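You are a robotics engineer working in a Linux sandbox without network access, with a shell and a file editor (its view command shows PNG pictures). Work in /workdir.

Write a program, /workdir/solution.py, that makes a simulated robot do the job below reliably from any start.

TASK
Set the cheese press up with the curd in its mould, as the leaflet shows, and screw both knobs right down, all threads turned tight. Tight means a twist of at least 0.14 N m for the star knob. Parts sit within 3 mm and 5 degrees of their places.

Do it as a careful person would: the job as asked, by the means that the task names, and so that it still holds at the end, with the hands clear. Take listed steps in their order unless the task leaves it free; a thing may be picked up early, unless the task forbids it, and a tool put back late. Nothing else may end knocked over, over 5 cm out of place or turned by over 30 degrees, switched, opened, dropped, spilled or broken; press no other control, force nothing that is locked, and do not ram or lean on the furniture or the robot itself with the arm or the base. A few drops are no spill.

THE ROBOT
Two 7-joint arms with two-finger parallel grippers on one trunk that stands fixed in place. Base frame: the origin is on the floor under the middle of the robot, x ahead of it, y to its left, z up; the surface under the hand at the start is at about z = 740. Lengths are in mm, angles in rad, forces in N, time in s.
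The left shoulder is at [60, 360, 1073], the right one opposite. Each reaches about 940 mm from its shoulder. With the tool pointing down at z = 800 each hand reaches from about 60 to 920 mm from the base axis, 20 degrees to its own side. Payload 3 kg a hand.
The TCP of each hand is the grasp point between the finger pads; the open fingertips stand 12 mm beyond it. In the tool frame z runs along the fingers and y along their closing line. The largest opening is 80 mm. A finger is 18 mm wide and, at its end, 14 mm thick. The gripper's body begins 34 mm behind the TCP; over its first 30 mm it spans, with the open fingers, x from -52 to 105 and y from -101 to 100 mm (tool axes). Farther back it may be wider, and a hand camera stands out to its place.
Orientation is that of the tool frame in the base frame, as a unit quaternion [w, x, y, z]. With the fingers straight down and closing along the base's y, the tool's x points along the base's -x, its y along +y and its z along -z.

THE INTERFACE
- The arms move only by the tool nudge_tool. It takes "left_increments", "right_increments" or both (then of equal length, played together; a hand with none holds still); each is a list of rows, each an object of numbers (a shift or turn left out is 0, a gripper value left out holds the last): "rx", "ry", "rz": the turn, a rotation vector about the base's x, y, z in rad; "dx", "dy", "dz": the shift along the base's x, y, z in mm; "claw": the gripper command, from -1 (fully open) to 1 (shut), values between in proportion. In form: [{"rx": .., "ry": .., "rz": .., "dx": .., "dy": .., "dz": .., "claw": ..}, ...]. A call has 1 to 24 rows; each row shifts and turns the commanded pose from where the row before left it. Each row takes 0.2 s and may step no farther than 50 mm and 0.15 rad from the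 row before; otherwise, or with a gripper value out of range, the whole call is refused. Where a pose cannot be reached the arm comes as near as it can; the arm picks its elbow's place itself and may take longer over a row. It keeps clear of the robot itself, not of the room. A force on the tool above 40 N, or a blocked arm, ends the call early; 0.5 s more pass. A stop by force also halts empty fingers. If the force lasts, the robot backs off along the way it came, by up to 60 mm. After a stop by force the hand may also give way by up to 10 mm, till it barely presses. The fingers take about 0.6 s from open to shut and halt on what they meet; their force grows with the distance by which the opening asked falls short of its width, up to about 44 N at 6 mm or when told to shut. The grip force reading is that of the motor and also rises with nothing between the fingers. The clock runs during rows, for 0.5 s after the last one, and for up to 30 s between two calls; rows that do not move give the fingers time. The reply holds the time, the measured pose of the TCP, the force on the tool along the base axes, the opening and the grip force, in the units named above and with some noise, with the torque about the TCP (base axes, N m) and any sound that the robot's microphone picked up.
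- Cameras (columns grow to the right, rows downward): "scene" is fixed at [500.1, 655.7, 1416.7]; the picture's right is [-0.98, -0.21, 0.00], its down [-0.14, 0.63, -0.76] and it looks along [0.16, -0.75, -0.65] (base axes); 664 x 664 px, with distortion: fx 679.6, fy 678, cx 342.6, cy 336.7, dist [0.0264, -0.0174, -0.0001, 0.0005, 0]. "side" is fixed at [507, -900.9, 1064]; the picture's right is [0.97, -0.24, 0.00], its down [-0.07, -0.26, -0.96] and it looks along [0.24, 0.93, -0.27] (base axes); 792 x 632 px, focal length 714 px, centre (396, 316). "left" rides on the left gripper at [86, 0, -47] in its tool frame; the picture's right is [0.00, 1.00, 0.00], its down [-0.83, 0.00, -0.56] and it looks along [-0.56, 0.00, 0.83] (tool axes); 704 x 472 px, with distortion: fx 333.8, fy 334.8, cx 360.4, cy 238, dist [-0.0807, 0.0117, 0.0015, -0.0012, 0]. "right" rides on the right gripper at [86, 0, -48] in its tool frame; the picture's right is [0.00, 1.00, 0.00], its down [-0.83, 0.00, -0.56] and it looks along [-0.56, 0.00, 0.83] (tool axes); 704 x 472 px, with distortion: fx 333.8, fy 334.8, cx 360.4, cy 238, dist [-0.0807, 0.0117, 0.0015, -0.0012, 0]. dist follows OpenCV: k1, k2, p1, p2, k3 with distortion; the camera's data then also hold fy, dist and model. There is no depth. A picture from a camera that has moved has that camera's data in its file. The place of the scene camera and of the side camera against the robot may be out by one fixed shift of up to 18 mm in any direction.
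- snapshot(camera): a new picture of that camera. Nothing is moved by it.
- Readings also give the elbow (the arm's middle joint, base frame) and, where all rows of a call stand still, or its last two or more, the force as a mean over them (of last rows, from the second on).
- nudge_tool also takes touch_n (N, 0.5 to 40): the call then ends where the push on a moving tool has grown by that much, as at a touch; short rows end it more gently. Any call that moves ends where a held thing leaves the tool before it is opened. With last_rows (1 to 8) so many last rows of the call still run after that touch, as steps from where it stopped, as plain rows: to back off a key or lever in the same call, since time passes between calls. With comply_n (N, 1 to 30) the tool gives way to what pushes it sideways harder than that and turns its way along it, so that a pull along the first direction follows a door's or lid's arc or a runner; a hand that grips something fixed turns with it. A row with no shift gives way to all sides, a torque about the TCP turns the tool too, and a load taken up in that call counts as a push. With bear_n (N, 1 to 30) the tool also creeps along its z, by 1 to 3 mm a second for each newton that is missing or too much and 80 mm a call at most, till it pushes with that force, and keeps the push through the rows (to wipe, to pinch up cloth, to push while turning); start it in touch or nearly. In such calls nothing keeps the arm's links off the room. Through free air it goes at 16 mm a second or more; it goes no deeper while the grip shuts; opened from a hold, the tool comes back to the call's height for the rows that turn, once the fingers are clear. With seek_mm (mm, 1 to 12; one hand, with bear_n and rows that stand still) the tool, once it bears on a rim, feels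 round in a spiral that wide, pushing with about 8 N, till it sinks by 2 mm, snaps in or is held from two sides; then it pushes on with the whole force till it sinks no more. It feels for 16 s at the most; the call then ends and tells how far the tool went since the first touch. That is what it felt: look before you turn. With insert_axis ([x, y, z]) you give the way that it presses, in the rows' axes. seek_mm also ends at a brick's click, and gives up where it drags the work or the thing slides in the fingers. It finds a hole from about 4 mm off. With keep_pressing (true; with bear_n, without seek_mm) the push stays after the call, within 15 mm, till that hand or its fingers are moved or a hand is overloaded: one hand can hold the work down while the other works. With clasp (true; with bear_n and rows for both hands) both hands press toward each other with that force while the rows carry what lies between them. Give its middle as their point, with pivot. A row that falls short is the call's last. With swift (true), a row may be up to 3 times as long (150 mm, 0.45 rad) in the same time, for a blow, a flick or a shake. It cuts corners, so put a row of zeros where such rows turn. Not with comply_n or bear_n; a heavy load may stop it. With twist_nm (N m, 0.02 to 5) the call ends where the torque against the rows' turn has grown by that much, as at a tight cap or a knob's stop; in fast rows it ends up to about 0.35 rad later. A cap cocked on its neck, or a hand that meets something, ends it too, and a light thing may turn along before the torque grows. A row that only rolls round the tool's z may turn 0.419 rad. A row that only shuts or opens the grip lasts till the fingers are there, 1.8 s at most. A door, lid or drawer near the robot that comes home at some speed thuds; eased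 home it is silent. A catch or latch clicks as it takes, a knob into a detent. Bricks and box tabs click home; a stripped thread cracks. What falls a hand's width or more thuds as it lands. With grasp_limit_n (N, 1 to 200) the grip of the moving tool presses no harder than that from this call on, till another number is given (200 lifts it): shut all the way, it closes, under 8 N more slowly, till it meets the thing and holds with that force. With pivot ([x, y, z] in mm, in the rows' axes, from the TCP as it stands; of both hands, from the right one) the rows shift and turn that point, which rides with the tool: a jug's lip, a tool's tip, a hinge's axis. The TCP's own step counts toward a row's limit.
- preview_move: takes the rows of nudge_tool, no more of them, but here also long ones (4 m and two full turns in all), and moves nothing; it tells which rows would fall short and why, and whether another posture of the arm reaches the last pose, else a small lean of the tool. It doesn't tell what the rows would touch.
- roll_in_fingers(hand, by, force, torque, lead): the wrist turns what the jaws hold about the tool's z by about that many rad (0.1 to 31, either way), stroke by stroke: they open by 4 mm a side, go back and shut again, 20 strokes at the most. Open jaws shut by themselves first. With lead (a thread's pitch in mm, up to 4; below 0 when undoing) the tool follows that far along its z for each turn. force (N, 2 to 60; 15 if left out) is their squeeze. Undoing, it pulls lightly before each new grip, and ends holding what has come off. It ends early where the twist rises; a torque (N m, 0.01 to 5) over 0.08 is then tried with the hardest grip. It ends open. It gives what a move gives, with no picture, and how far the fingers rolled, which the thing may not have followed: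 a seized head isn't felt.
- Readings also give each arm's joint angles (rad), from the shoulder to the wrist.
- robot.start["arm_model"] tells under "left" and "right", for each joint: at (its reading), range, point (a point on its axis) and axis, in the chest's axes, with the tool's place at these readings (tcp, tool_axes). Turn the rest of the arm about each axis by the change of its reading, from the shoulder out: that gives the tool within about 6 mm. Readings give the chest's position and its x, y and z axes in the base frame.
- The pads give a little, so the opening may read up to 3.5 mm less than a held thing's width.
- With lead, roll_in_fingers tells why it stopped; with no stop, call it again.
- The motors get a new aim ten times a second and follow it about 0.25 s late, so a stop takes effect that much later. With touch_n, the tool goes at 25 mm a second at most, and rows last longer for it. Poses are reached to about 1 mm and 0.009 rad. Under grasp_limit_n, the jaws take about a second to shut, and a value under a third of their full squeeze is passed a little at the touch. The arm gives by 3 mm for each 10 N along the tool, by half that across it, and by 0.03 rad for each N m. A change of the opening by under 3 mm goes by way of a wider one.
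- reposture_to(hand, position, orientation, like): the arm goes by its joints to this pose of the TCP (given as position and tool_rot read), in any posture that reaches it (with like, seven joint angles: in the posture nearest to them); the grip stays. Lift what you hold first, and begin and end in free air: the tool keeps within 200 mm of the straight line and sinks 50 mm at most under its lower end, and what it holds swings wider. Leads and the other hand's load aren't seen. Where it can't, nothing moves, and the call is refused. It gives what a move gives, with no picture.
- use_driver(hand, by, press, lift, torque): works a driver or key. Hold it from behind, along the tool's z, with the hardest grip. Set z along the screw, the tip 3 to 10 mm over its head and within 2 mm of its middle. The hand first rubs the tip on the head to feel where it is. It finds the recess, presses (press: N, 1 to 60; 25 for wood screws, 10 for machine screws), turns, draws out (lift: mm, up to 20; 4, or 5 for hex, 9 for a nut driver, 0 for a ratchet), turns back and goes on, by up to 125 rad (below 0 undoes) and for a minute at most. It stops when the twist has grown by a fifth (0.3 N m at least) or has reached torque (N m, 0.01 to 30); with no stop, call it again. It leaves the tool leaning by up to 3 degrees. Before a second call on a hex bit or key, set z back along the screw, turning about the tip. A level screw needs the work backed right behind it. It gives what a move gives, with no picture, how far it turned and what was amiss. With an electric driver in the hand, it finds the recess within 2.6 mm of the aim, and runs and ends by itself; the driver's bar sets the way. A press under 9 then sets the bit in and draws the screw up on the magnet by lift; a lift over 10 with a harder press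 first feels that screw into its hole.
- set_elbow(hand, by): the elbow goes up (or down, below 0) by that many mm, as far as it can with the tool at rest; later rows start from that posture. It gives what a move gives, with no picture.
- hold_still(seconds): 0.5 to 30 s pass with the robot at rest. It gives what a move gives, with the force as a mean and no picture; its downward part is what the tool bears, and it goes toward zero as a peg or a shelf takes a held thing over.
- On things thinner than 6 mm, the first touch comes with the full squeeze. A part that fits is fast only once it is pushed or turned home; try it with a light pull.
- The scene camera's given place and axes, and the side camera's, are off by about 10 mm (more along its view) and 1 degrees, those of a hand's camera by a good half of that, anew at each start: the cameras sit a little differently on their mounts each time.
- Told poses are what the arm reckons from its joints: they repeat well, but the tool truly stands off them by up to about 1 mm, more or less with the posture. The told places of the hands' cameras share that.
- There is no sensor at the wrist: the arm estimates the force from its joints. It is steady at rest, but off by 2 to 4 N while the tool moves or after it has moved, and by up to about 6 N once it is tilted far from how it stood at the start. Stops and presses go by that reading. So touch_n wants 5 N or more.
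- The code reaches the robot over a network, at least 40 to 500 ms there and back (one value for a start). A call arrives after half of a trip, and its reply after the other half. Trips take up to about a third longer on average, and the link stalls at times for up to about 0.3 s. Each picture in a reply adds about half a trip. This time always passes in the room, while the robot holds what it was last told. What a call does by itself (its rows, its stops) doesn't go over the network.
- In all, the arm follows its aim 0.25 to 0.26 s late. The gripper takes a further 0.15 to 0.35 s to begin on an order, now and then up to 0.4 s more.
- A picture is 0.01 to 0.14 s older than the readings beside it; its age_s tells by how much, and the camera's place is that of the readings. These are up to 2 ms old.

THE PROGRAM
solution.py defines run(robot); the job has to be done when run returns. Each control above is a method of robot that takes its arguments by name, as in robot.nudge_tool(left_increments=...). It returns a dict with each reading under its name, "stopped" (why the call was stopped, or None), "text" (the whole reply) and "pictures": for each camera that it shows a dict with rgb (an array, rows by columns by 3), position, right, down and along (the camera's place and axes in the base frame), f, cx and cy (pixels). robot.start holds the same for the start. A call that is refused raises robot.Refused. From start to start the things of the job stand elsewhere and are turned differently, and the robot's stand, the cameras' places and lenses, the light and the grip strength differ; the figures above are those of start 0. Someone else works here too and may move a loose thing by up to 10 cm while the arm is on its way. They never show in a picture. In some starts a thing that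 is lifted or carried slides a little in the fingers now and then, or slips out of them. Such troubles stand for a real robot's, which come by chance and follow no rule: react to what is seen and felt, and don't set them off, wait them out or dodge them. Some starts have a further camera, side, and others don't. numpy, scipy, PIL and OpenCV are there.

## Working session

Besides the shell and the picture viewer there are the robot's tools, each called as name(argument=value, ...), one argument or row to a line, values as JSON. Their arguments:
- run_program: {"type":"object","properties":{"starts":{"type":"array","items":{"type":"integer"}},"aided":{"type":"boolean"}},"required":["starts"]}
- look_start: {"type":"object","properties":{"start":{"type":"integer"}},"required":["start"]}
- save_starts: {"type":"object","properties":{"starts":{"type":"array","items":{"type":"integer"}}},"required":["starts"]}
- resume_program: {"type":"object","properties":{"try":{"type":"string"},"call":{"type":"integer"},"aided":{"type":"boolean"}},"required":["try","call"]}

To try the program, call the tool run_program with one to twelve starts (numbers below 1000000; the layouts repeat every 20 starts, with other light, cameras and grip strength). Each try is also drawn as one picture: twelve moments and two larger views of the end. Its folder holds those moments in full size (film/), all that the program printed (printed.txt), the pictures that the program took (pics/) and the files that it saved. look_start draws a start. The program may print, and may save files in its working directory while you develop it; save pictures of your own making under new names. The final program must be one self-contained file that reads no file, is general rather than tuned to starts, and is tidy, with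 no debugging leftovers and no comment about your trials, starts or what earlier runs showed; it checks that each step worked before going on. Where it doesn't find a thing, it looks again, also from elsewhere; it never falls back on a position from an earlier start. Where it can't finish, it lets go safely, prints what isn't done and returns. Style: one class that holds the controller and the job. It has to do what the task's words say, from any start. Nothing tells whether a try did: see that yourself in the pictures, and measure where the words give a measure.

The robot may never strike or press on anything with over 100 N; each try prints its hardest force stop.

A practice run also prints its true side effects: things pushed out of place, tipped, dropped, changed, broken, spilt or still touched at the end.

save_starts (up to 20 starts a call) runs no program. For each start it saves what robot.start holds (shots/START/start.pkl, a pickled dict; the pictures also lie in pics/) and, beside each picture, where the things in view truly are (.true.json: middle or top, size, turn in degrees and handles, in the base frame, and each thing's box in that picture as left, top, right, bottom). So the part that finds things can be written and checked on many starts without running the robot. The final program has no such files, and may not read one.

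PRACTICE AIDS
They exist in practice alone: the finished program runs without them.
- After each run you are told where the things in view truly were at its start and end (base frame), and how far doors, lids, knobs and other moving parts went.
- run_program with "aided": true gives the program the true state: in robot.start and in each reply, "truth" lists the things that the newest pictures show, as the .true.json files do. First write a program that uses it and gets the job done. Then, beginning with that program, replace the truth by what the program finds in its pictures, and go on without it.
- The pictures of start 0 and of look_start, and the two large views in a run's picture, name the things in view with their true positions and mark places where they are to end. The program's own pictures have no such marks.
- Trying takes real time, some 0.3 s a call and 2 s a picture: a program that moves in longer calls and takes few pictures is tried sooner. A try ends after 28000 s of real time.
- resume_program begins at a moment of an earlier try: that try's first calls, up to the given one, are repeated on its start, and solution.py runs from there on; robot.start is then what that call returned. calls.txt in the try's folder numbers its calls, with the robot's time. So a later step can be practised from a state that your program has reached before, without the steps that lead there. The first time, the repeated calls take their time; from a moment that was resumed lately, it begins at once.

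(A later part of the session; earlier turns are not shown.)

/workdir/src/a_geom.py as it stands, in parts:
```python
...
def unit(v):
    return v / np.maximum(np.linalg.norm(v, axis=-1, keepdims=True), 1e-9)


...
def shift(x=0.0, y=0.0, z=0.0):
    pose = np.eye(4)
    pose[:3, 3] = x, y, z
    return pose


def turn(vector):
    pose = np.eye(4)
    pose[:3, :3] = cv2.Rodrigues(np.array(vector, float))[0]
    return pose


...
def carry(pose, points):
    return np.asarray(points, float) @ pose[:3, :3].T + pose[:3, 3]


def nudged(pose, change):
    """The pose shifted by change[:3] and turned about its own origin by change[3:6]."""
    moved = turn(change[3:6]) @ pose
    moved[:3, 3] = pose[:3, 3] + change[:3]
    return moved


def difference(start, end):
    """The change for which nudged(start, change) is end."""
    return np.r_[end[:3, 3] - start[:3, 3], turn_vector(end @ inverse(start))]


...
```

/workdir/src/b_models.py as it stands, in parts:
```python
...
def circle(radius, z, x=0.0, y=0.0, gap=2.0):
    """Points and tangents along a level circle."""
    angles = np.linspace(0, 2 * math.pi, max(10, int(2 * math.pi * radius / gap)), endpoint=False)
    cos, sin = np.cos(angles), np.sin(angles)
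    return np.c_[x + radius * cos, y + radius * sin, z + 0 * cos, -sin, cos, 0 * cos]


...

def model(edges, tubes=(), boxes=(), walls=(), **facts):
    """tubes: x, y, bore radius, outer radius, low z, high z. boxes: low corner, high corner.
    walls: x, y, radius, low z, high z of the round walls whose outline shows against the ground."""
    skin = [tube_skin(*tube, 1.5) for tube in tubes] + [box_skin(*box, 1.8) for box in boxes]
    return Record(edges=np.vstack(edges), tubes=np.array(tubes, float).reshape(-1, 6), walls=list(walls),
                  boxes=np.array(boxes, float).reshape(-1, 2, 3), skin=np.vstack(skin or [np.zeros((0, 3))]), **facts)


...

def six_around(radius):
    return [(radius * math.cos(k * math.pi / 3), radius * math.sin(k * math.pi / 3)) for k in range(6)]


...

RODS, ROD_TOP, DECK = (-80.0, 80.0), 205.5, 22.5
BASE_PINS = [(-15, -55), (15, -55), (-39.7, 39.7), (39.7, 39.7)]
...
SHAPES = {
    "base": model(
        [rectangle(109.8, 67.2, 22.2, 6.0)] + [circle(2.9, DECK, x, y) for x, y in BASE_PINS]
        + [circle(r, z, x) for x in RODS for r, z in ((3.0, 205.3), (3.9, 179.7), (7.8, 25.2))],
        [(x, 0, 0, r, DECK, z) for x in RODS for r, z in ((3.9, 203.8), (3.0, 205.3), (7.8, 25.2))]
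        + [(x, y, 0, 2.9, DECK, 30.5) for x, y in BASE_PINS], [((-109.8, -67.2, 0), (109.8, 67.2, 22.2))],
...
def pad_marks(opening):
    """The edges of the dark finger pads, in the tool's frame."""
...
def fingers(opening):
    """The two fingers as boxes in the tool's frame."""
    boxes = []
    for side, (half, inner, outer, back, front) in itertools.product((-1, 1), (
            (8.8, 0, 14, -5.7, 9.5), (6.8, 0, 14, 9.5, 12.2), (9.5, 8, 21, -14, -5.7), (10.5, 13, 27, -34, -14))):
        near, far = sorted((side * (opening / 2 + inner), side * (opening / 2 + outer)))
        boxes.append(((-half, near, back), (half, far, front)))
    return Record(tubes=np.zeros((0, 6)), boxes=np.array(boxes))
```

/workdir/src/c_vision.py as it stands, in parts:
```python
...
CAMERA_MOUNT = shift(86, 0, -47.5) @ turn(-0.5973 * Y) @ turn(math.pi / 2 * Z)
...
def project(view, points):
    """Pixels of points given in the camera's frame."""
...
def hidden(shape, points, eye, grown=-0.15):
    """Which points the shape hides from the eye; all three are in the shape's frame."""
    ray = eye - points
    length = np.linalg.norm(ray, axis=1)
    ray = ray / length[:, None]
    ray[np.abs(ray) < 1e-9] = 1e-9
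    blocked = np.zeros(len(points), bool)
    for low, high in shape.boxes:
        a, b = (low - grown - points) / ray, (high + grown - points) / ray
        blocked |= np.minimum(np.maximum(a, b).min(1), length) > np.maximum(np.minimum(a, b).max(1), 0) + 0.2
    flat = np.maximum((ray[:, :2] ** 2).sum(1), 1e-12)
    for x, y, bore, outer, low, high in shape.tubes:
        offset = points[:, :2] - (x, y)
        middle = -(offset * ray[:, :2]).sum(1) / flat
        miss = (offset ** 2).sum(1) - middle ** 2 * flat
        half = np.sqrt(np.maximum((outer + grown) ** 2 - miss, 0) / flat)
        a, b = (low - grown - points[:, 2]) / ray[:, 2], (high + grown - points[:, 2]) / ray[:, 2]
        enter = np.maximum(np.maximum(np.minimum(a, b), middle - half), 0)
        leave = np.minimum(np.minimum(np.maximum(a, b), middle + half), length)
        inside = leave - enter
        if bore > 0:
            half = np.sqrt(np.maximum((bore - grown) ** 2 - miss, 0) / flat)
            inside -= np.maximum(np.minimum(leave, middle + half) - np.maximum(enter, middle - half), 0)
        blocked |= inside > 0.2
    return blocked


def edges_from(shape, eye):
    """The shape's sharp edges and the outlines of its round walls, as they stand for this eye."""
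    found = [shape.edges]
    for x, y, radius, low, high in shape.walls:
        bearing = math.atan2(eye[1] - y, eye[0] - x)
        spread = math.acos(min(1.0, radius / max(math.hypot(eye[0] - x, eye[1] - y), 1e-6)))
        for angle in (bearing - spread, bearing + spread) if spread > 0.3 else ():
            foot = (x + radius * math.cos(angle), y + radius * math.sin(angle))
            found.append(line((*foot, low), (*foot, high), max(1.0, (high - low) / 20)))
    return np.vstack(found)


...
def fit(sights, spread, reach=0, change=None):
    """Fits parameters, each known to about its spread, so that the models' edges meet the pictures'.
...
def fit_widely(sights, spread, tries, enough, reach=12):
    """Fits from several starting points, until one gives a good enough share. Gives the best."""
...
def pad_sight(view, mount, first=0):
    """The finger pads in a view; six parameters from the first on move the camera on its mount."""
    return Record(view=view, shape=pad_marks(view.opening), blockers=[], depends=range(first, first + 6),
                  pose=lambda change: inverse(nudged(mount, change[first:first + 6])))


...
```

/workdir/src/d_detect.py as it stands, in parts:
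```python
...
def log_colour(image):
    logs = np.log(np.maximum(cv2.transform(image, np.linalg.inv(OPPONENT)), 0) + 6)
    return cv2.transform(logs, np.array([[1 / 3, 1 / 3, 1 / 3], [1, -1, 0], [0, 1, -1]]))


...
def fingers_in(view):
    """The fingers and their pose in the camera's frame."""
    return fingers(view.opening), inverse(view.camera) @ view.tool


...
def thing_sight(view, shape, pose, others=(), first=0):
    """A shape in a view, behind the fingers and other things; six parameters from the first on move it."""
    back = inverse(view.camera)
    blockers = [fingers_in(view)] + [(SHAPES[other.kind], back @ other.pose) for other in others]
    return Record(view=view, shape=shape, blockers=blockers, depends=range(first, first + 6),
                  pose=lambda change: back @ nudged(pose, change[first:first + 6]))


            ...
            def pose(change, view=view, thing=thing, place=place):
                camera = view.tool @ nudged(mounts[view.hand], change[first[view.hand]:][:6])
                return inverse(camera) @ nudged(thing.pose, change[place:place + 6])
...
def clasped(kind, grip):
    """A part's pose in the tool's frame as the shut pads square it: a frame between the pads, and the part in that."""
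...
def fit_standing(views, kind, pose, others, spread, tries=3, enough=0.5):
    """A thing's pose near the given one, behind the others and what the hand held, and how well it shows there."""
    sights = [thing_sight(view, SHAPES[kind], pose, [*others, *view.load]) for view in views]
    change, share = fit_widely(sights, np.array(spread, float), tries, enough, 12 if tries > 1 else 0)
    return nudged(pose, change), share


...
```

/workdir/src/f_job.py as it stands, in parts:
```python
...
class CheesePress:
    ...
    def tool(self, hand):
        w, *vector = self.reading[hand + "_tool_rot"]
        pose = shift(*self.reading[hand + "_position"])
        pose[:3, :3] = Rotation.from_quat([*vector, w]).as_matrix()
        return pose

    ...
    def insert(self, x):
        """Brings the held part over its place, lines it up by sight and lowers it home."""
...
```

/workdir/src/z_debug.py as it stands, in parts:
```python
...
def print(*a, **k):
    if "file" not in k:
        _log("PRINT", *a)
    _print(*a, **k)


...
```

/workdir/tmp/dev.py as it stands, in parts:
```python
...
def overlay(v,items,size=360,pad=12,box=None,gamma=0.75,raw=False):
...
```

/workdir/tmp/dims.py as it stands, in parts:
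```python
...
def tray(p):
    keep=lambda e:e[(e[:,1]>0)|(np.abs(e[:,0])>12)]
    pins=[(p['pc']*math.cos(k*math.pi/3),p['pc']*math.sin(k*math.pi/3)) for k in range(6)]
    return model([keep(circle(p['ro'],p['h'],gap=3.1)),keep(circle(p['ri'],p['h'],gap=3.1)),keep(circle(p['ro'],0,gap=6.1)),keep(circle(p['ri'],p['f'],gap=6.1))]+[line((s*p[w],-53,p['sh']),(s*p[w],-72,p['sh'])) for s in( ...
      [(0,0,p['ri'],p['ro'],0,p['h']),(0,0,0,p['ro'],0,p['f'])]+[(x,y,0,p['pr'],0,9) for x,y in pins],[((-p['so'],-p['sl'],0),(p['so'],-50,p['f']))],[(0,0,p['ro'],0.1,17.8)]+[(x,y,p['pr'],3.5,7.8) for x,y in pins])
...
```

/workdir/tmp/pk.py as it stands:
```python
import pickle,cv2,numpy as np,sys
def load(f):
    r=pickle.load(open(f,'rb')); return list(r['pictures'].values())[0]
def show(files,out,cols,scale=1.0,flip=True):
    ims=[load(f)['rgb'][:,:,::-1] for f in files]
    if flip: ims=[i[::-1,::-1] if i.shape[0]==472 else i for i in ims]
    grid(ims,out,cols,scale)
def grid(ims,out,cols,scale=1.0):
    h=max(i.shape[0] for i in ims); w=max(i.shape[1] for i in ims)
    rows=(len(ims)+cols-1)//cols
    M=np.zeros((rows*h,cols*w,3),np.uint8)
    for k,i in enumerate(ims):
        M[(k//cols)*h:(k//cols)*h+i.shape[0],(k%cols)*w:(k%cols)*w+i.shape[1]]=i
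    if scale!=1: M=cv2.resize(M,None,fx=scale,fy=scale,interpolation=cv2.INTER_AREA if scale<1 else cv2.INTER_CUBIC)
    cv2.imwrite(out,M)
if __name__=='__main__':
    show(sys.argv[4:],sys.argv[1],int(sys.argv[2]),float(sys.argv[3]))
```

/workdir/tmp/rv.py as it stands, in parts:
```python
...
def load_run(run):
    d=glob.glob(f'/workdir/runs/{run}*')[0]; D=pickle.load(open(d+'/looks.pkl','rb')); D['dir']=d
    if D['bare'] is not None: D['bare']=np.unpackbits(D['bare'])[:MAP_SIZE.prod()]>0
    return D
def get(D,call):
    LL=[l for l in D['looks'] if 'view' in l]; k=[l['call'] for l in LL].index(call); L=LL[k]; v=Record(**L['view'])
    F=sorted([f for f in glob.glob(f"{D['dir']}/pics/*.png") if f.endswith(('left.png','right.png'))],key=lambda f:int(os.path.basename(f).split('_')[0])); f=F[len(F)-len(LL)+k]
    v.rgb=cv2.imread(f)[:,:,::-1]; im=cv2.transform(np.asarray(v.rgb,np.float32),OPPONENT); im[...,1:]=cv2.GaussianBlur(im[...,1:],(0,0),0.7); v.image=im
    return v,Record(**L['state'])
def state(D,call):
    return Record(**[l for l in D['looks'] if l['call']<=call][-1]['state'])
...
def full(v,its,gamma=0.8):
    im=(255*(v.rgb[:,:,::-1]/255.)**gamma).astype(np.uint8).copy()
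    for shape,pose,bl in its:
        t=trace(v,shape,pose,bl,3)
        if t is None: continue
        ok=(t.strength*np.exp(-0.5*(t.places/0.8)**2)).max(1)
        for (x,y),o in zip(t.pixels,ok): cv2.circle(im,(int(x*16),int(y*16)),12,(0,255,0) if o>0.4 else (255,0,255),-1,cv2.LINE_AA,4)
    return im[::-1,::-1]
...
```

View /workdir/tmp/m1.png

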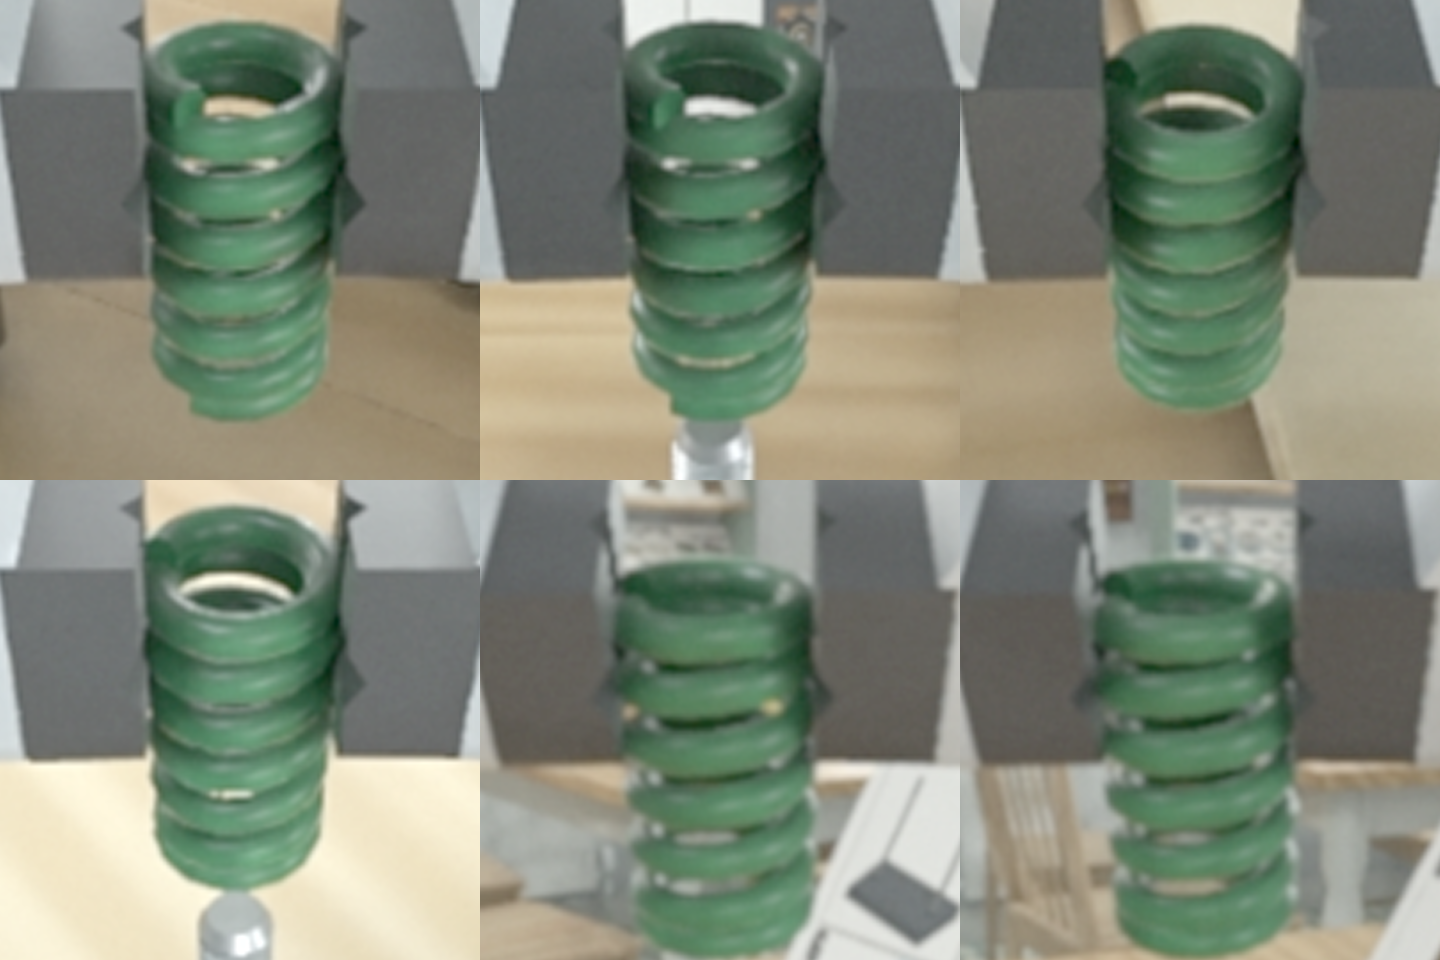

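```bash
cd /workdir && python3 - <<'EOF'
p='src/b_models.py'; s=open(p).read()
s=s.replace('''def model(edges, tubes=(), boxes=(), walls=(), **facts):
    """tubes: x, y, bore radius, outer radius, low z, high z. boxes: low corner, high corner.
    walls: x, y, radius, low z, high z of the round walls whose outline shows against the ground."""''','''def model(edges, tubes=(), boxes=(), walls=(), wire=None, **facts):
    """tubes: x, y, bore radius, outer radius, low z, high z. boxes: low corner, high corner.
    walls: x, y, radius, low z, high z of the round walls whose outline shows against the ground.
    wire: points and tangents along the middle of a spring's wire."""''')
s=s.replace("walls=list(walls),\n","walls=list(walls), wire=wire,\n")
s=s.replace('''def six_around(''','''def coil(turns=7, flat=0.75, radius=6.3, low=1.5, high=28.5):
    along = np.linspace(0, turns, 26 * turns)
    points = np.c_[radius * np.cos(2 * math.pi * along), radius * np.sin(2 * math.pi * along),
                   np.interp(along, (flat, turns - flat), (low, high))]
    return model([np.zeros((0, 6))], wire=np.c_[points, unit(np.gradient(points, axis=0))])


def six_around(''')
s=s.replace("RODS, ROD_TOP, DECK =","WIRE = 1.5\nRODS, ROD_TOP, DECK =")
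s=s.replace("return Record(tubes=np.zeros((0, 6)), boxes=np.array(boxes))","return Record(tubes=np.zeros((0, 6)), boxes=np.array(boxes), wire=None)")
open(p,'w').write(s)
p='src/c_vision.py'; s=open(p).read()
s=s.replace('''        blocked |= inside > 0.2
''','''        blocked |= inside > 0.2
    if shape.wire is not None:
        middles = shape.wire[:, :3]
        ahead = ray @ middles.T - (ray * points).sum(1, keepdims=True)
        apart = (points ** 2).sum(1, keepdims=True) - 2 * points @ middles.T + (middles ** 2).sum(1)
        blocked |= ((ahead > 0) & (apart - ahead ** 2 < (WIRE + grown) ** 2)).any(1)
''')
s=s.replace('''    found = [shape.edges]
''','''    found = [shape.edges]
    if shape.wire is not None:
        across = WIRE * unit(np.cross(shape.wire[:, 3:], eye - shape.wire[:, :3]))
        found += [shape.wire + np.c_[side * across, 0 * across] for side in (-1, 1)]
''')
open(p,'w').write(s)
EOF
cat > tmp/spr2.py <<'EOF'
from rv import *
import time
data=[]
for run,calls in (('009_start0',(309,318,340,350)),('009_start7',(264,273,296,301))):
    D=load_run(run); g=None
    for k,c in enumerate(calls):
        v,S=get(D,c)
        if k%2==0: g=S.held.grip
        data.append((v,g))
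def fitc(v,g,sh,spins):
    frame,local=clasped('spring',g); F=inverse(v.camera)@v.tool@frame; best=None
    for a in spins:
        L=local@turn(a*Z)
        sg=[Record(view=v,shape=sh,blockers=[fingers_in(v)],depends=range(6),pose=lambda ch,L=L:F@nudged(np.eye(4),ch)@L)]
        ch,s=fit(sg,np.array([.8,.4,.8,.008,.02,.4]),0)
        if best is None or s>best[0]: best=(s,a+ch[5],ch,sg[0].pose(ch))
    return best
if __name__=='__main__':
  for turns,flat in ((6,.5),(7,.5),(7,.75),(7,1.0),(8,1.0),(6,0.25),(7,0.25)):
    sh=coil(turns,flat); t0=time.time(); R=[fitc(v,g,sh,np.arange(12)*math.pi/6) for v,g in data]
    print(turns,flat,np.round([r[0] for r in R],2),np.mean([r[0] for r in R]).round(3),np.round([r[1] for r in R],1),round(time.time()-t0,1))
EOF
python3 tmp/spr2.py
```

```text
6 0.5 [0.52 0.47 0.52 0.55 0.58 0.57 0.46 0.46] 0.515 [1.1 0.9 2.1 2.3 4.3 3.2 0.8 2.5] 0.6
7 0.5 [0.64 0.61 0.68 0.69 0.74 0.73 0.59 0.58] 0.657 [3.7 2.1 3.5 3.5 5.1 4.7 1.3 1.2] 0.6
7 0.75 [0.66 0.58 0.65 0.64 0.69 0.65 0.53 0.49] 0.612 [3.  3.3 4.5 4.5 5.  0.3 0.8 1.9] 0.6
7 1.0 [0.49 0.49 0.52 0.51 0.59 0.56 0.47 0.47] 0.512 [ 2.   4.2  5.1  4.   5.3  6.   5.4 -0.1] 0.6
8 1.0 [0.59 0.6  0.65 0.66 0.72 0.68 0.58 0.57] 0.631 [5.1 0.3 1.6 2.2 2.1 2.5 4.3 4.6] 0.7
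6 0.25 [0.63 0.57 0.59 0.62 0.63 0.64 0.55 0.48] 0.587 [-0.1  0.5  1.9  1.9  2.7  2.5  4.4  4.3] 0.6
7 0.25 [0.62 0.59 0.63 0.65 0.72 0.74 0.58 0.57] 0.637 [3.6 2.2 3.3 2.9 3.3 3.6 1.3 2.3] 0.6
```

```bash
cd /workdir && cat > tmp/spr3.py <<'EOF'
from spr2 import *
import dev
from scipy.optimize import minimize
def green(v):
    c=log_colour(v.image); return c
# region based geometry fit: render discs along the wire
def render(v,pose,W,r,box):
    P=carry(pose,W); px=project(v,P)-box[:2]; rad=r*v.focus[0]/P[:,2]
    yy,xx=np.mgrid[0:box[3],0:box[2]]
    d=(np.hypot(xx[...,None]-px[:,0],yy[...,None]-px[:,1])-rad).min(-1)
    return 1/(1+np.exp(np.clip(d*2.2,-30,30)))
def wire(turns,flat,R,lo,hi,sl):
    a=np.linspace(0,turns,int(40*turns)); z=np.interp(a,(0,flat,turns-flat,turns),(lo,lo+sl,hi-sl,hi))
    return np.c_[R*np.cos(2*np.pi*a),R*np.sin(2*np.pi*a),z]
items_=[]
for v,g in data:
    frame,local=clasped('spring',g); F=inverse(v.camera)@v.tool@frame
    p=project(v,carry(F@local,[0,0,15])); box=np.array([int(p[0])-45,int(p[1])-70,90,140])
    rgb=v.rgb[box[1]:box[1]+140,box[0]:box[0]+90].astype(float)
    gm=np.log((rgb[...,1]+4)/(rgb[...,0]+4)); m=np.clip((gm-0.1)/0.3,0,1)
    items_.append((v,F,local,box,m))
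def cost(it,W,r,ch):
    v,F,local,box,m=it
    return ((render(v,F@nudged(np.eye(4),np.r_[ch[:3],0,ch[3]/20,0])@local@turn(ch[4]*Z),W,r,box)-m)**2).sum()+((ch[:4]/[.7,.4,.7,.3])**2).sum()
ims=[]
for turns,flat,sl in ((7,.5,0),(7,.75,0),(7,1,1.5),(7,1,2.5)):
    W=wire(turns,flat,6.3,1.5,28.5,sl); out=[]; 
    for it in items_[::2]+[items_[3]]:
        a=min(np.arange(16)*np.pi/8,key=lambda a:cost(it,W,1.5,np.r_[0,0,0,0,a]))
        r=minimize(lambda ch:cost(it,W,1.5,ch),np.r_[0,0,0,0,a],method='Powell',options=dict(maxfev=120)); out.append((r.fun,r.x))
        v,F,local,box,m=it; ch=r.x; R=render(v,F@nudged(np.eye(4),np.r_[ch[:3],0,ch[3]/20,0])@local@turn(ch[4]*Z),W,1.5,box)
        ims.append(cv2.resize((np.dstack([R,m,R])*255).astype(np.uint8)[::-1,::-1],None,fx=2.2,fy=2.2))
    print(turns,flat,sl,[round(o[0]) for o in out],[o[1].round(1) for o in out],flush=True)
grid(ims,'tmp/m1.png',5)
EOF
time python3 tmp/spr3.py
```

```text
7 0.5 0 [505, 225, 288, 765, 412] [array([-0.3, -0.2, -0.3, -0.9,  2.4]), array([-0.5,  0.1, -0.5, -1.6,  4.3]), array([-0.3,  0. , -0. , -1. ,  4.9]), array([ 0.2,  0.2, -0.7, -0.7,  0.2]), array([-0.2, -0.1, -0.6, -1.2,  4.3])]
7 0.75 0 [465, 206, 428, 740, 399] [array([-0.9, -0.2, -0.5, -1.5,  2.8]), array([-0.3,  0.1, -0.5, -1.4,  4.9]), array([-0.5,  0.1, -0.2, -1.8,  5.6]), array([ 0.5,  0.3, -1.2, -1.5, -0.4]), array([-0.4, -0.1, -0.6, -1.7,  4.5])]
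7 1 1.5 [349, 164, 297, 653, 327] [array([-0.3, -0.2, -0.2, -1. ,  3. ]), array([-0.2,  0. , -0.2, -0.9,  5.1]), array([-0.6,  0.1, -0.2, -1. ,  4.9]), array([ 0.3,  0.2, -0.6, -0.9,  0.2]), array([-0. , -0.1, -0.4, -1. ,  4.7])]
7 1 2.5 [335, 168, 303, 586, 330] [array([-0.1, -0.2, -0. , -0.1,  3. ]), array([-0.1,  0. , -0.1, -0.3,  4.4]), array([-0.3,  0.1,  0.2,  0.2,  4.8]), array([ 0.4,  0.2, -0.4, -0. ,  1.2]), array([ 0.1, -0.1, -0.2, -0.5,  4.7])]
real	2m1.927s
user	1m51.996s
sys	0m8.897s
```

View /workdir/tmp/m1.png

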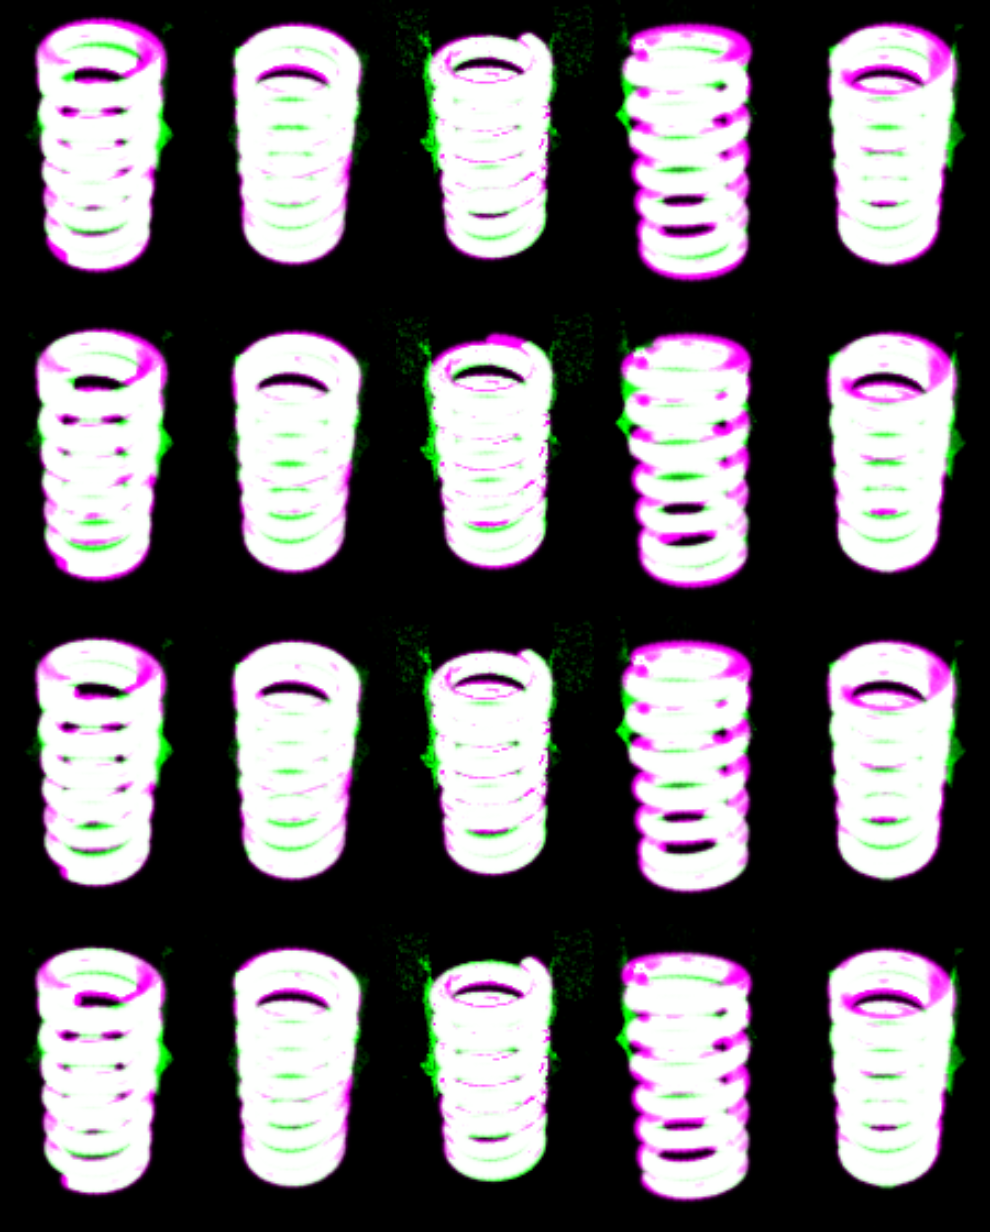

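```bash
cd /workdir && python3 - <<'EOF'
p='src/b_models.py'; s=open(p).read()
a=s.index("def coil("); b=s.index("def six_around(")
s=s[:a]+'''def coil(radius, heights):
    """A spring's wire, by its heights after 0, 1, 6 and 7 turns."""
    turns = np.linspace(0, 7, 182)
    points = np.c_[radius * np.cos(2 * math.pi * turns), radius * np.sin(2 * math.pi * turns),
                   np.interp(turns, (0, 1, 6, 7), heights)]
    return model([np.zeros((0, 6))], wire=np.c_[points, unit(np.gradient(points, axis=0))])


'''+s[b:]
open(p,'w').write(s)
EOF
cat > tmp/spr4.py <<'EOF'
from spr2 import *
import dev
for R,w,lo,sl in ((6.3,1.5,1.5,2.5),(6.3,1.5,1.5,2),(6.3,1.5,1.5,3),(6.3,1.5,1.5,1.5),(6.3,1.6,1.6,2.2),(6.3,1.4,1.4,2.2),(6.45,1.5,1.5,2.2),(6.15,1.5,1.5,2.2),(6.3,1.5,1.5,2.2),(6.3,1.5,1.2,2.4)):
    dev.WIRE=w; sh=coil(R,(lo,lo+sl,30-lo-sl,30-lo)); Rr=[fitc(v,g,sh,np.arange(12)*math.pi/6) for v,g in data]
    print(R,w,lo,sl,np.round([r[0] for r in Rr],2),np.mean([r[0] for r in Rr]).round(3),np.round([r[1] for r in Rr],1),np.mean([r[2] for r in Rr],0)[[0,2,4]],np.std([r[2] for r in Rr],0)[[0,2,4]])
EOF
python3 tmp/spr4.py
```

```text
6.3 1.5 1.5 2.5 [0.67 0.67 0.72 0.75 0.75 0.77 0.65 0.6 ] 0.7 [3.3 3.4 4.8 4.8 5.4 5.5 1.  0.3] [-0.265  0.182  0.006] [0.877 0.73  0.01 ]
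6.3 1.5 1.5 2 [0.67 0.69 0.74 0.76 0.79 0.77 0.65 0.64] 0.713 [3.6 3.2 4.1 4.1 5.  5.3 0.4 0.5] [ 0.055 -0.263 -0.014] [0.642 0.482 0.006]
6.3 1.5 1.5 3 [0.65 0.66 0.68 0.71 0.73 0.74 0.6  0.57] 0.668 [ 2.8  3.6  5.   4.2  3.4  4.6  0.8 -0. ] [-0.675  0.287  0.018] [0.821 0.501 0.018]
6.3 1.5 1.5 1.5 [0.67 0.66 0.7  0.73 0.74 0.74 0.64 0.59] 0.683 [ 3.1  3.3  4.7  4.5  5.2  5.4 -0.   0.3] [ 0.569 -0.753 -0.033] [0.487 0.318 0.004]
6.3 1.6 1.6 2.2 [0.69 0.69 0.76 0.75 0.78 0.78 0.67 0.64] 0.718 [ 2.7  3.4 -0.6  5.   5.4  5.1  1.1  0.5] [ 0.347 -0.204  0.002] [0.77  0.499 0.011]
6.3 1.4 1.4 2.2 [0.68 0.65 0.69 0.73 0.75 0.77 0.64 0.61] 0.692 [ 3.3  3.1  4.3  3.9  4.9  5.1 -0.1  0.3] [-0.216 -0.192 -0.016] [0.763 0.665 0.005]
6.45 1.5 1.5 2.2 [0.68 0.7  0.72 0.76 0.78 0.78 0.65 0.64] 0.714 [3.4 2.9 4.2 4.1 4.9 5.2 1.2 0.5] [ 0.63  -0.49   0.003] [0.74  0.492 0.011]
6.15 1.5 1.5 2.2 [0.67 0.69 0.73 0.74 0.78 0.77 0.66 0.64] 0.709 [3.  3.  4.3 4.  5.5 5.3 1.  0.7] [-0.759  0.342 -0.008] [0.863 0.678 0.014]
6.3 1.5 1.5 2.2 [0.68 0.7  0.72 0.75 0.78 0.77 0.65 0.65] 0.713 [3.5 3.1 4.3 4.1 5.4 5.1 0.6 0.4] [-0.145 -0.061 -0.006] [0.666 0.568 0.007]
6.3 1.5 1.2 2.4 [0.67 0.67 0.71 0.74 0.78 0.77 0.65 0.63] 0.703 [3.  2.9 3.9 4.1 5.  5.4 0.7 0.7] [ 0.339 -0.452 -0.012] [0.889 0.629 0.012]
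```

```bash
cd /workdir && sed -i 's/^WIRE = 1.5$/WIRE = 1.55/' src/b_models.py && head -20 runs/009_start10/log.txt | cut -c1-100; cat > tmp/mnt.py <<'EOF'
from rv import *
import time
D=load_run(sys.argv[1]); L=[l['call'] for l in D['looks'] if 'view' in l][:8]; V=[get(D,c)[0] for c in L]; ims=[]
for h in ('left','right'):
    W=[v for v in V if v.hand==h]; t0=time.time()
    sights,spread=[pad_sight(v,CAMERA_MOUNT) for v in W],np.array([6,6,6,.007,.007,.007])
    ch,sh=fit_widely(sights[::2],spread,400,0.85,16); ch,sh2=fit(sights,spread,0,ch); print(h,ch,sh,sh2,time.time()-t0,[v.opening for v in W])
    v=W[0]
    for s in (1,-1):
        C=inverse(nudged(CAMERA_MOUNT,ch)); c=project(v,carry(C,[0,s*46,0])); ims.append(overlay(v,[(pad_marks(v.opening),C,[])],400,box=(c[0],c[1],150),gamma=.6))
grid(ims,'tmp/m1.png',4)
EOF
python3 tmp/mnt.py 009_start10
```

```text
[27]     base [778.5  20.8 739.9] h89.4 t0.1 0.54 0.73
[27]     square board [751.7 299.2 739.1] h0.8 t0.1 0.67 0.54
[27]     peg board [ 737.9 -256.3  743.9] h-89.8 t0.4 0.43 0.60
[27]     leaflet [920.9  23.9 740.8] h-0.0 t57.1 0.65 0.63
[27]     tray [890.  367.1 746.5] h-150.3 t7.2 0.68 0.64
[27]     mould [854.9 222.4 747.2] h-0.0 t0.3 0.61 0.74
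[27]     curd [578.1 305.6 740. ] h-0.0 t0.1 0.57 0.62
[27]     follower [588.2  86.4 740.5] h-0.0 t0.2 0.49 0.62
[27]     pusher [584.  165.6 739.8] h0.0 t0.1 0.49 0.47
[27]     oak bar [651.1 440.6 742.8] h1.8 t16.5 0.42 0.38
[27]     spring [ 678.6 -170.6  747.9] h0.0 t0.3 0.43 0.31
[27]     spring [ 766.4 -161.6  746.5] h0.0 t0.2 0.41 0.34
[27]     red bar [ 666.4 -420.7  742. ] h-24.1 t0.5 0.48 0.36
[27]     collar [612.5 -66.7 738.9] h0.0 t0.0 0.50 0.23
[27]     collar [ 696.9 -242.4  758.3] h0.1 t4.0 0.47 0.20
[27]     knob [ 784.5 -266.5  750. ] h10.1 t0.1 0.41 0.39
[27]     knob [ 648.6 -225.4  748.2] h0.6 t0.1 0.36 0.30
[27]     left [-0.28 -3.15 -0.49][ 0.3 -0.8 -0.3]
[27]     right [ 2.01 -1.53 12.64][-0.1  0.1  0.2]
[27] == tray 0 t=45.3 cpu=43
left [-0.368 -3.202 -0.628  0.006 -0.012 -0.006] 0.9682085574814251 0.9545812065639818 0.0371248722076416 [80.0, 80.0, 80.0, 80.0]
right [ 1.948 -1.605 12.514 -0.001  0.003  0.002] 0.7018353417986809 0.6442320344223327 7.961281061172485 [80.0, 80.0, 80.0, 80.0]
```

View /workdir/tmp/m1.png

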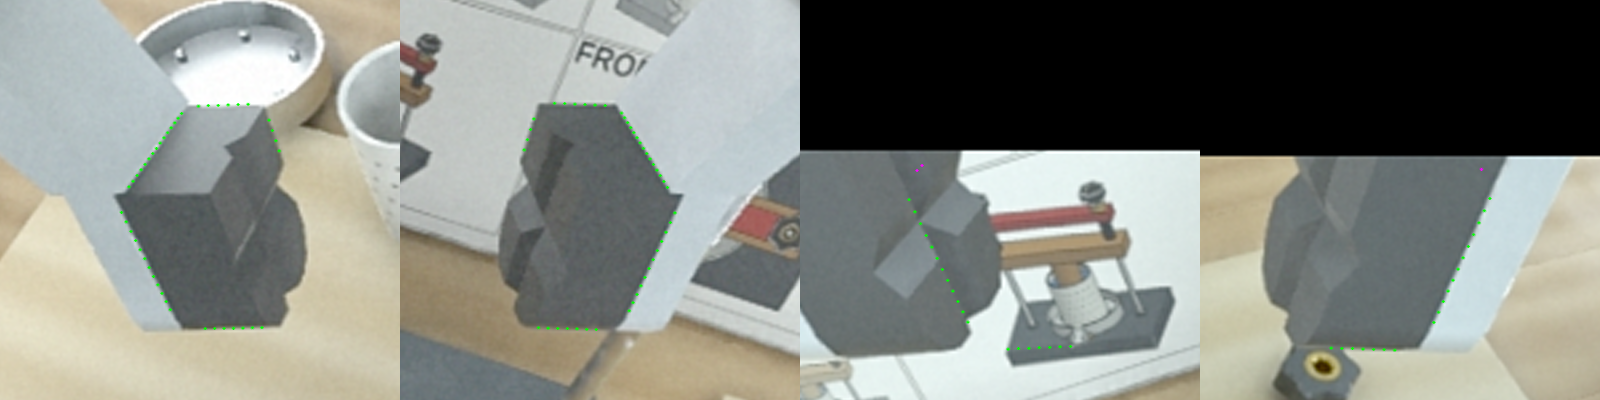

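```bash
cd /workdir && python3 - <<'EOF'
import sys; sys.path.insert(0,'tmp')
from rv import *
D=load_run('009_start10'); L=[l['call'] for l in D['looks'] if 'view' in l][:8]; V=[get(D,c)[0] for c in L]
for v in V[::4]: print(v.focus,v.centre,v.dist,v.rgb.shape)
grid([full(V[k],[(pad_marks(80),inverse(CAMERA_MOUNT),[])]) for k in (0,5)],'tmp/m1.png',2)
W=V[4:]; sights=[pad_sight(v,CAMERA_MOUNT) for v in W]
ch,sh=fit_widely(sights[::2],np.array([12,9,12,.007,.007,.007]),1500,0.85,16); print(ch,sh,CAMERA_MOUNT[:3,:3].T@ch[:3])
for f in glob.glob('tmp/found*.pkl'):
    R,M=pickle.load(open(f,'rb'))
    for m in M.values(): d=difference(CAMERA_MOUNT,m); print(CAMERA_MOUNT[:3,:3].T@d[:3],(d[3:]*1000).round(),end=' ')
    print()
EOF
```

```text
[333.8 334.8] [360.4 238. ] [-0.081  0.012  0.002 -0.001  0.   ] (472, 704, 3)
[333.8 334.8] [360.4 238. ] [-0.081  0.012  0.002 -0.001  0.   ] (472, 704, 3)
[-12.119  -5.303  20.906  -0.001  -0.002   0.004] 0.9256276972544524 [-5.303 -1.737 24.103]
[ 0.767 -1.387  1.674] [ 2. -3. -9.] [ 1.846 -2.49  -7.48 ] [-8. -5.  3.] 
[ 4.165 -5.017 -1.392] [-12.   7.  -3.] [ 2.198 -0.098 -1.52 ] [-4. 14. -1.] 
[ 0.505 -4.471  9.499] [-2.  0.  5.] [ 2.656 -5.795 -0.925] [ 1. -8.  3.] 
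[-0.16  -2.494  1.598] [-3. -3. -8.] [ 2.401 -1.626 -0.024] [-4. -7.  2.] 
[-2.694  6.704  4.597] [ 3. -4.  5.] [-3.636  0.838  0.887] [-6.  1.  8.] 
[-5.249 -4.186 -6.253] [ 6. -8.  2.] [ 1.85  -1.672  2.219] [-10.  -4. -12.] 
[ 1.373 -3.234  8.095] [-4.  9. -1.] [-5.093 -0.327 -1.499] [ 1.  8. 14.] 
[ 4.896 -0.55  -8.329] [-1. -5. -9.] [-11.93    1.681   2.342] [-1.  7. -1.] 
[ 1.419  7.524 -2.873] [ 6.  4. -2.] [-3.464 -6.873 -0.463] [-9. -4.  6.] 
[-2.129 -3.618 -5.832] [ 1. 11.  2.] [-1.214  3.65   3.668] [ 1. -6. -1.] 
[ 0.042 -2.562  2.824] [-1. -9.  9.] [-0.822  1.087  5.187] [-5. -5. -1.] 
[-2.176 -5.788 -0.622] [-1. -3.  3.] [8.217 3.716 2.837] [ 4.  8. -8.] 
```

View /workdir/tmp/m1.png

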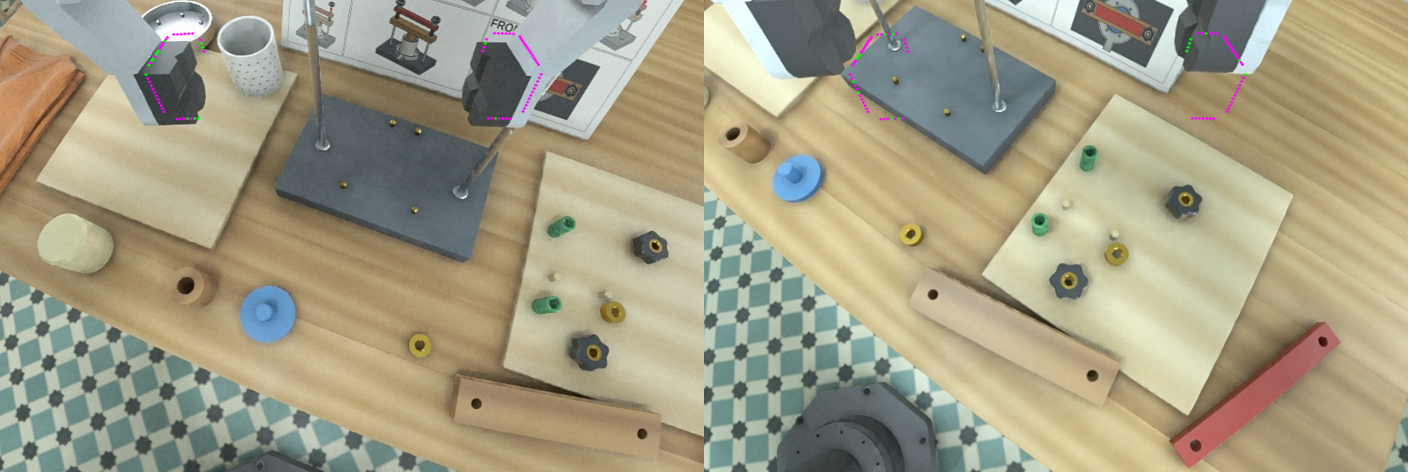

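```bash
cd /workdir && python3 - <<'EOF'
import sys; sys.path.insert(0,'tmp')
from rv import *
for s in range(20):
    S=pickle.load(open(f'shots/{s}/start.pkl','rb')); o=''
    for h in('left','right'):
        p=S['pictures'][h]; w,*v=S[h+'_tool_rot']; T=shift(*S[h+'_position']); T[:3,:3]=Rotation.from_quat([*v,w]).as_matrix()
        C=shift(*p['position']); C[:3,:3]=np.array([p['right'],p['down'],p['along']]).T; d=difference(CAMERA_MOUNT,inverse(T)@C)
        o+=f" {d[:3].round(0)}{(d[3:]*1000).round()} f{p['f']:.0f} {p['rgb'].shape[:2]} z{S[h+'_position'][2]:.0f}"
    print(s,o)
EOF
```

```text
0  [-2.  1. -1.][-2.  0. -1.] f334 (472, 704) z1093 [-1.  0. -0.][-1. -0. -1.] f334 (472, 704) z995
1  [ 2. -1. -1.][ 1. -0. -0.] f334 (472, 704) z1055 [ 0. -0. -0.][ 2. -0.  0.] f334 (472, 704) z990
2  [ 0. -1. -1.][-0. -0.  2.] f334 (472, 704) z997 [ 0. -0. -0.][-0.  0.  1.] f334 (472, 704) z1049
3  [ 1. -0. -1.][ 1. -1.  0.] f334 (472, 704) z1072 [ 0.  0. -1.][ 1. -1.  0.] f334 (472, 704) z1068
4  [ 1. -1. -2.][ 0. -1.  0.] f334 (472, 704) z1009 [ 1.  0. -1.][-0. -2. -1.] f334 (472, 704) z1015
5  [ 1. -0. -1.][-1. -1.  1.] f334 (472, 704) z1035 [ 1.  0. -1.][-0. -1.  2.] f334 (472, 704) z1042
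6  [-2.  0. -1.][ 0.  3. -0.] f334 (472, 704) z1047 [-1. -0. -0.][-0.  2.  0.] f334 (472, 704) z1042
7  [-1. -1. -1.][ 0. -3.  0.] f334 (472, 704) z1036 [ 0. -1. -0.][ 1. -2. -0.] f334 (472, 704) z1069
8  [ 2. -0. -1.][ 1.  0. -1.] f334 (472, 704) z1008 [ 1.  0. -1.][ 0.  0. -2.] f334 (472, 704) z1074
9  [-2.  1.  1.][1. 1. 2.] f334 (472, 704) z1032 [-1.  0. -0.][1. 2. 1.] f334 (472, 704) z1062
10  [-2.  1. -1.][ 1. -1. -1.] f334 (472, 704) z1091 [-1.  0. -0.][ 0. -1.  0.] f334 (472, 704) z1082
11  [ 1. -1. -1.][0. 0. 0.] f334 (472, 704) z1025 [ 0.  0. -0.][ 0. -0.  0.] f334 (472, 704) z1086
12  [ 1. -0. -2.][ 1.  0. -0.] f334 (472, 704) z1065 [ 1.  0. -0.][ 0. -1. -0.] f334 (472, 704) z1092
13  [-2.  0. -2.][1. 0. 2.] f334 (472, 704) z1041 [-1. -1. -1.][1. 0. 2.] f334 (472, 704) z1019
14  [-2. -0. -1.][ 1. -0. -1.] f334 (472, 704) z1062 [-1. -0. -1.][ 1. -0.  0.] f334 (472, 704) z1021
15  [ 2. -0. -1.][1. 0. 2.] f334 (472, 704) z1086 [ 0.  0. -0.][0. 1. 2.] f334 (472, 704) z1006
16  [-2.  1. -1.][0. 1. 1.] f334 (472, 704) z1049 [-1. -1. -0.][ 0.  1. -1.] f334 (472, 704) z1007
17  [-0. -2. -1.][ 0. -1. -1.] f334 (472, 704) z1041 [ 0. -1. -0.][ 1. -2. -1.] f334 (472, 704) z1053
18  [ 1.  0. -1.][-1. -0.  0.] f334 (472, 704) z1036 [ 0.  0. -0.][-1. -0.  1.] f334 (472, 704) z994
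19  [ 1. -2. -2.][ 0.  1. -1.] f334 (472, 704) z1040 [ 1. -0. -1.][-0.  0. -1.] f334 (472, 704) z1020
```

```bash
cd /workdir
cat > tmp/tray.py <<'EOF'
from rv import *
import dev
# fit tray marks on start 0 close views
data=[]
for run,calls in (('009_start0',(34,37,57,60,84)),('009_start5',(59,62,86))):
    D=load_run(run)
    for c in calls:
        try: v,S=get(D,c)
        except ValueError: print('no',c); continue
        S=state(D,c+3) if c not in (84,86) else state(D,c)
        t=[t for t in S.things if t.kind=='tray'][0]
        if S.held: t=[t for t in state(D,c).things if t.kind=='tray'][0]
        pose,sh=fit_standing([v],'tray',t.pose,[],[1,1,.5,.003,.003,.02]); data.append((v,pose))
ims=[]
for v,pose in data[1::2]:
    C=inverse(v.camera)@pose
    for p in ([0,-55,8],[35.5,0,6]):
        c=project(v,carry(C,p)); ims.append(overlay(v,[(SHAPES['tray'],C,[])],350,box=(c[0],c[1],120 if p[1] else 50),gamma=.8))
grid(ims[::2]+ims[1::2],'tmp/m1.png',4)
EOF
python3 tmp/tray.py; grep -l leaflet shots/*/pics/*.true.json | wc -l; python3 - <<'EOF'
import json,glob
for s in range(20):
    r=set()
    for f in glob.glob(f'/workdir/shots/{s}/pics/*.true.json'):
        for t in json.load(open(f))['things']:
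            if 'leaflet' in t['name']: r.add((tuple(t['centre']),t['yaw'],tuple(t['size'])))
    print(s,r,end='; ')
EOF
```

```text
0
0 set(); 1 set(); 2 set(); 3 set(); 4 set(); 5 set(); 6 set(); 7 set(); 8 set(); 9 set(); 10 set(); 11 set(); 12 set(); 13 set(); 14 set(); 15 set(); 16 set(); 17 set(); 18 set(); 19 set(); 
```

View /workdir/tmp/m1.png

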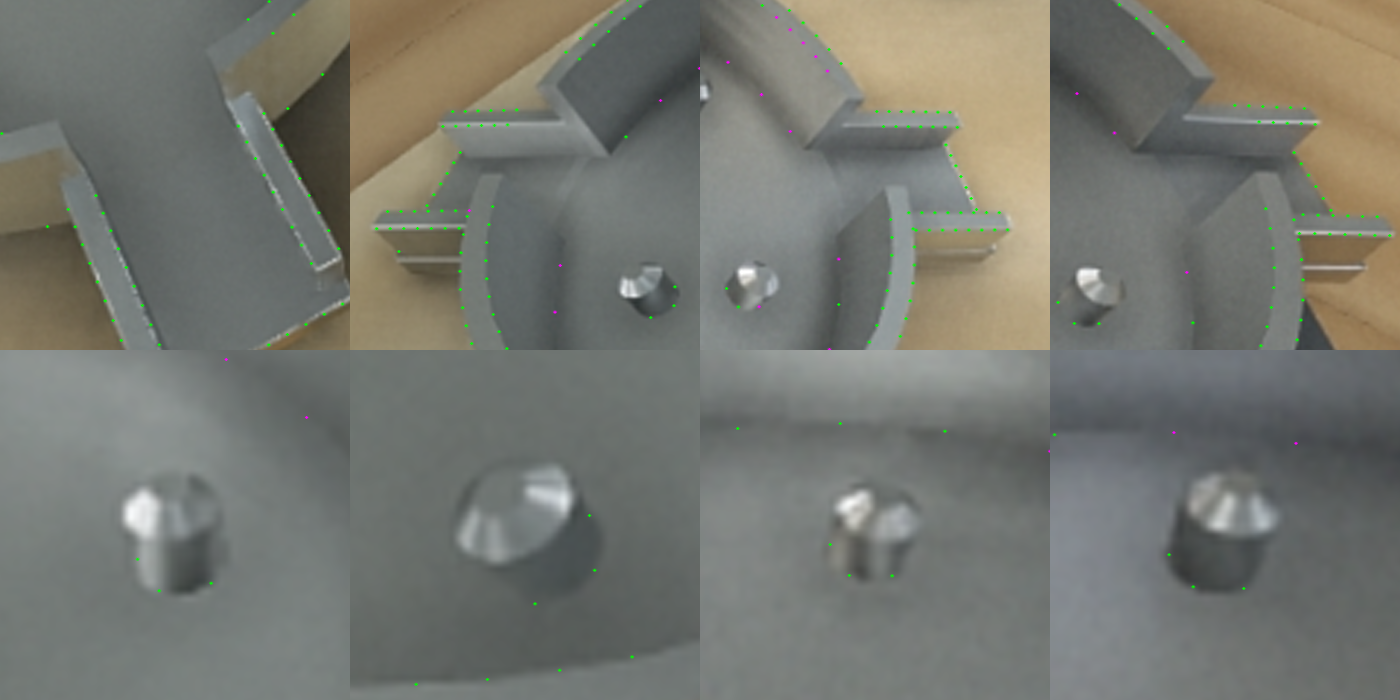

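```bash
cd /workdir && cat > tmp/tray2.py <<'EOF'
exec(open('tmp/tray.py').read().split('ims=[]')[0])
for r,h,R in ((2.7,8,35.5),(2.7,9,35.5),(2.7,10,35.5),(2.7,11,35.5),(3,9,35.8),(3,9.5,35.8),(2.5,9.5,35.3),(2.7,9.5,35.5)):
    m=model([circle(r,z,x,y,1.2) for x,y in six_around(R) for z in (3,h)],[(x,y,0,r,0,h) for x,y in six_around(R)]+[(0,0,48.9,52,0,17.1)],walls=[(x,y,r,3,h) for x,y in six_around(R)])
    print(r,h,R,np.round([fit([thing_sight(v,m,p)],[0,0,0,0,0,.002])[1] for v,p in data],2))
EOF
python3 tmp/tray2.py
```

```text
2.7 8 35.5 [0.7  0.64 0.67 0.63 0.63 0.67 0.63 0.63]
2.7 9 35.5 [0.55 0.46 0.51 0.47 0.48 0.52 0.47 0.47]
2.7 10 35.5 [0.53 0.49 0.49 0.49 0.5  0.49 0.49 0.48]
2.7 11 35.5 [0.54 0.46 0.51 0.46 0.45 0.51 0.46 0.46]
3 9 35.8 [0.43 0.37 0.41 0.35 0.35 0.42 0.36 0.35]
3 9.5 35.8 [0.41 0.36 0.38 0.34 0.36 0.39 0.34 0.34]
2.5 9.5 35.3 [0.48 0.42 0.47 0.42 0.42 0.47 0.42 0.42]
2.7 9.5 35.5 [0.53 0.46 0.49 0.47 0.49 0.48 0.47 0.47]
```

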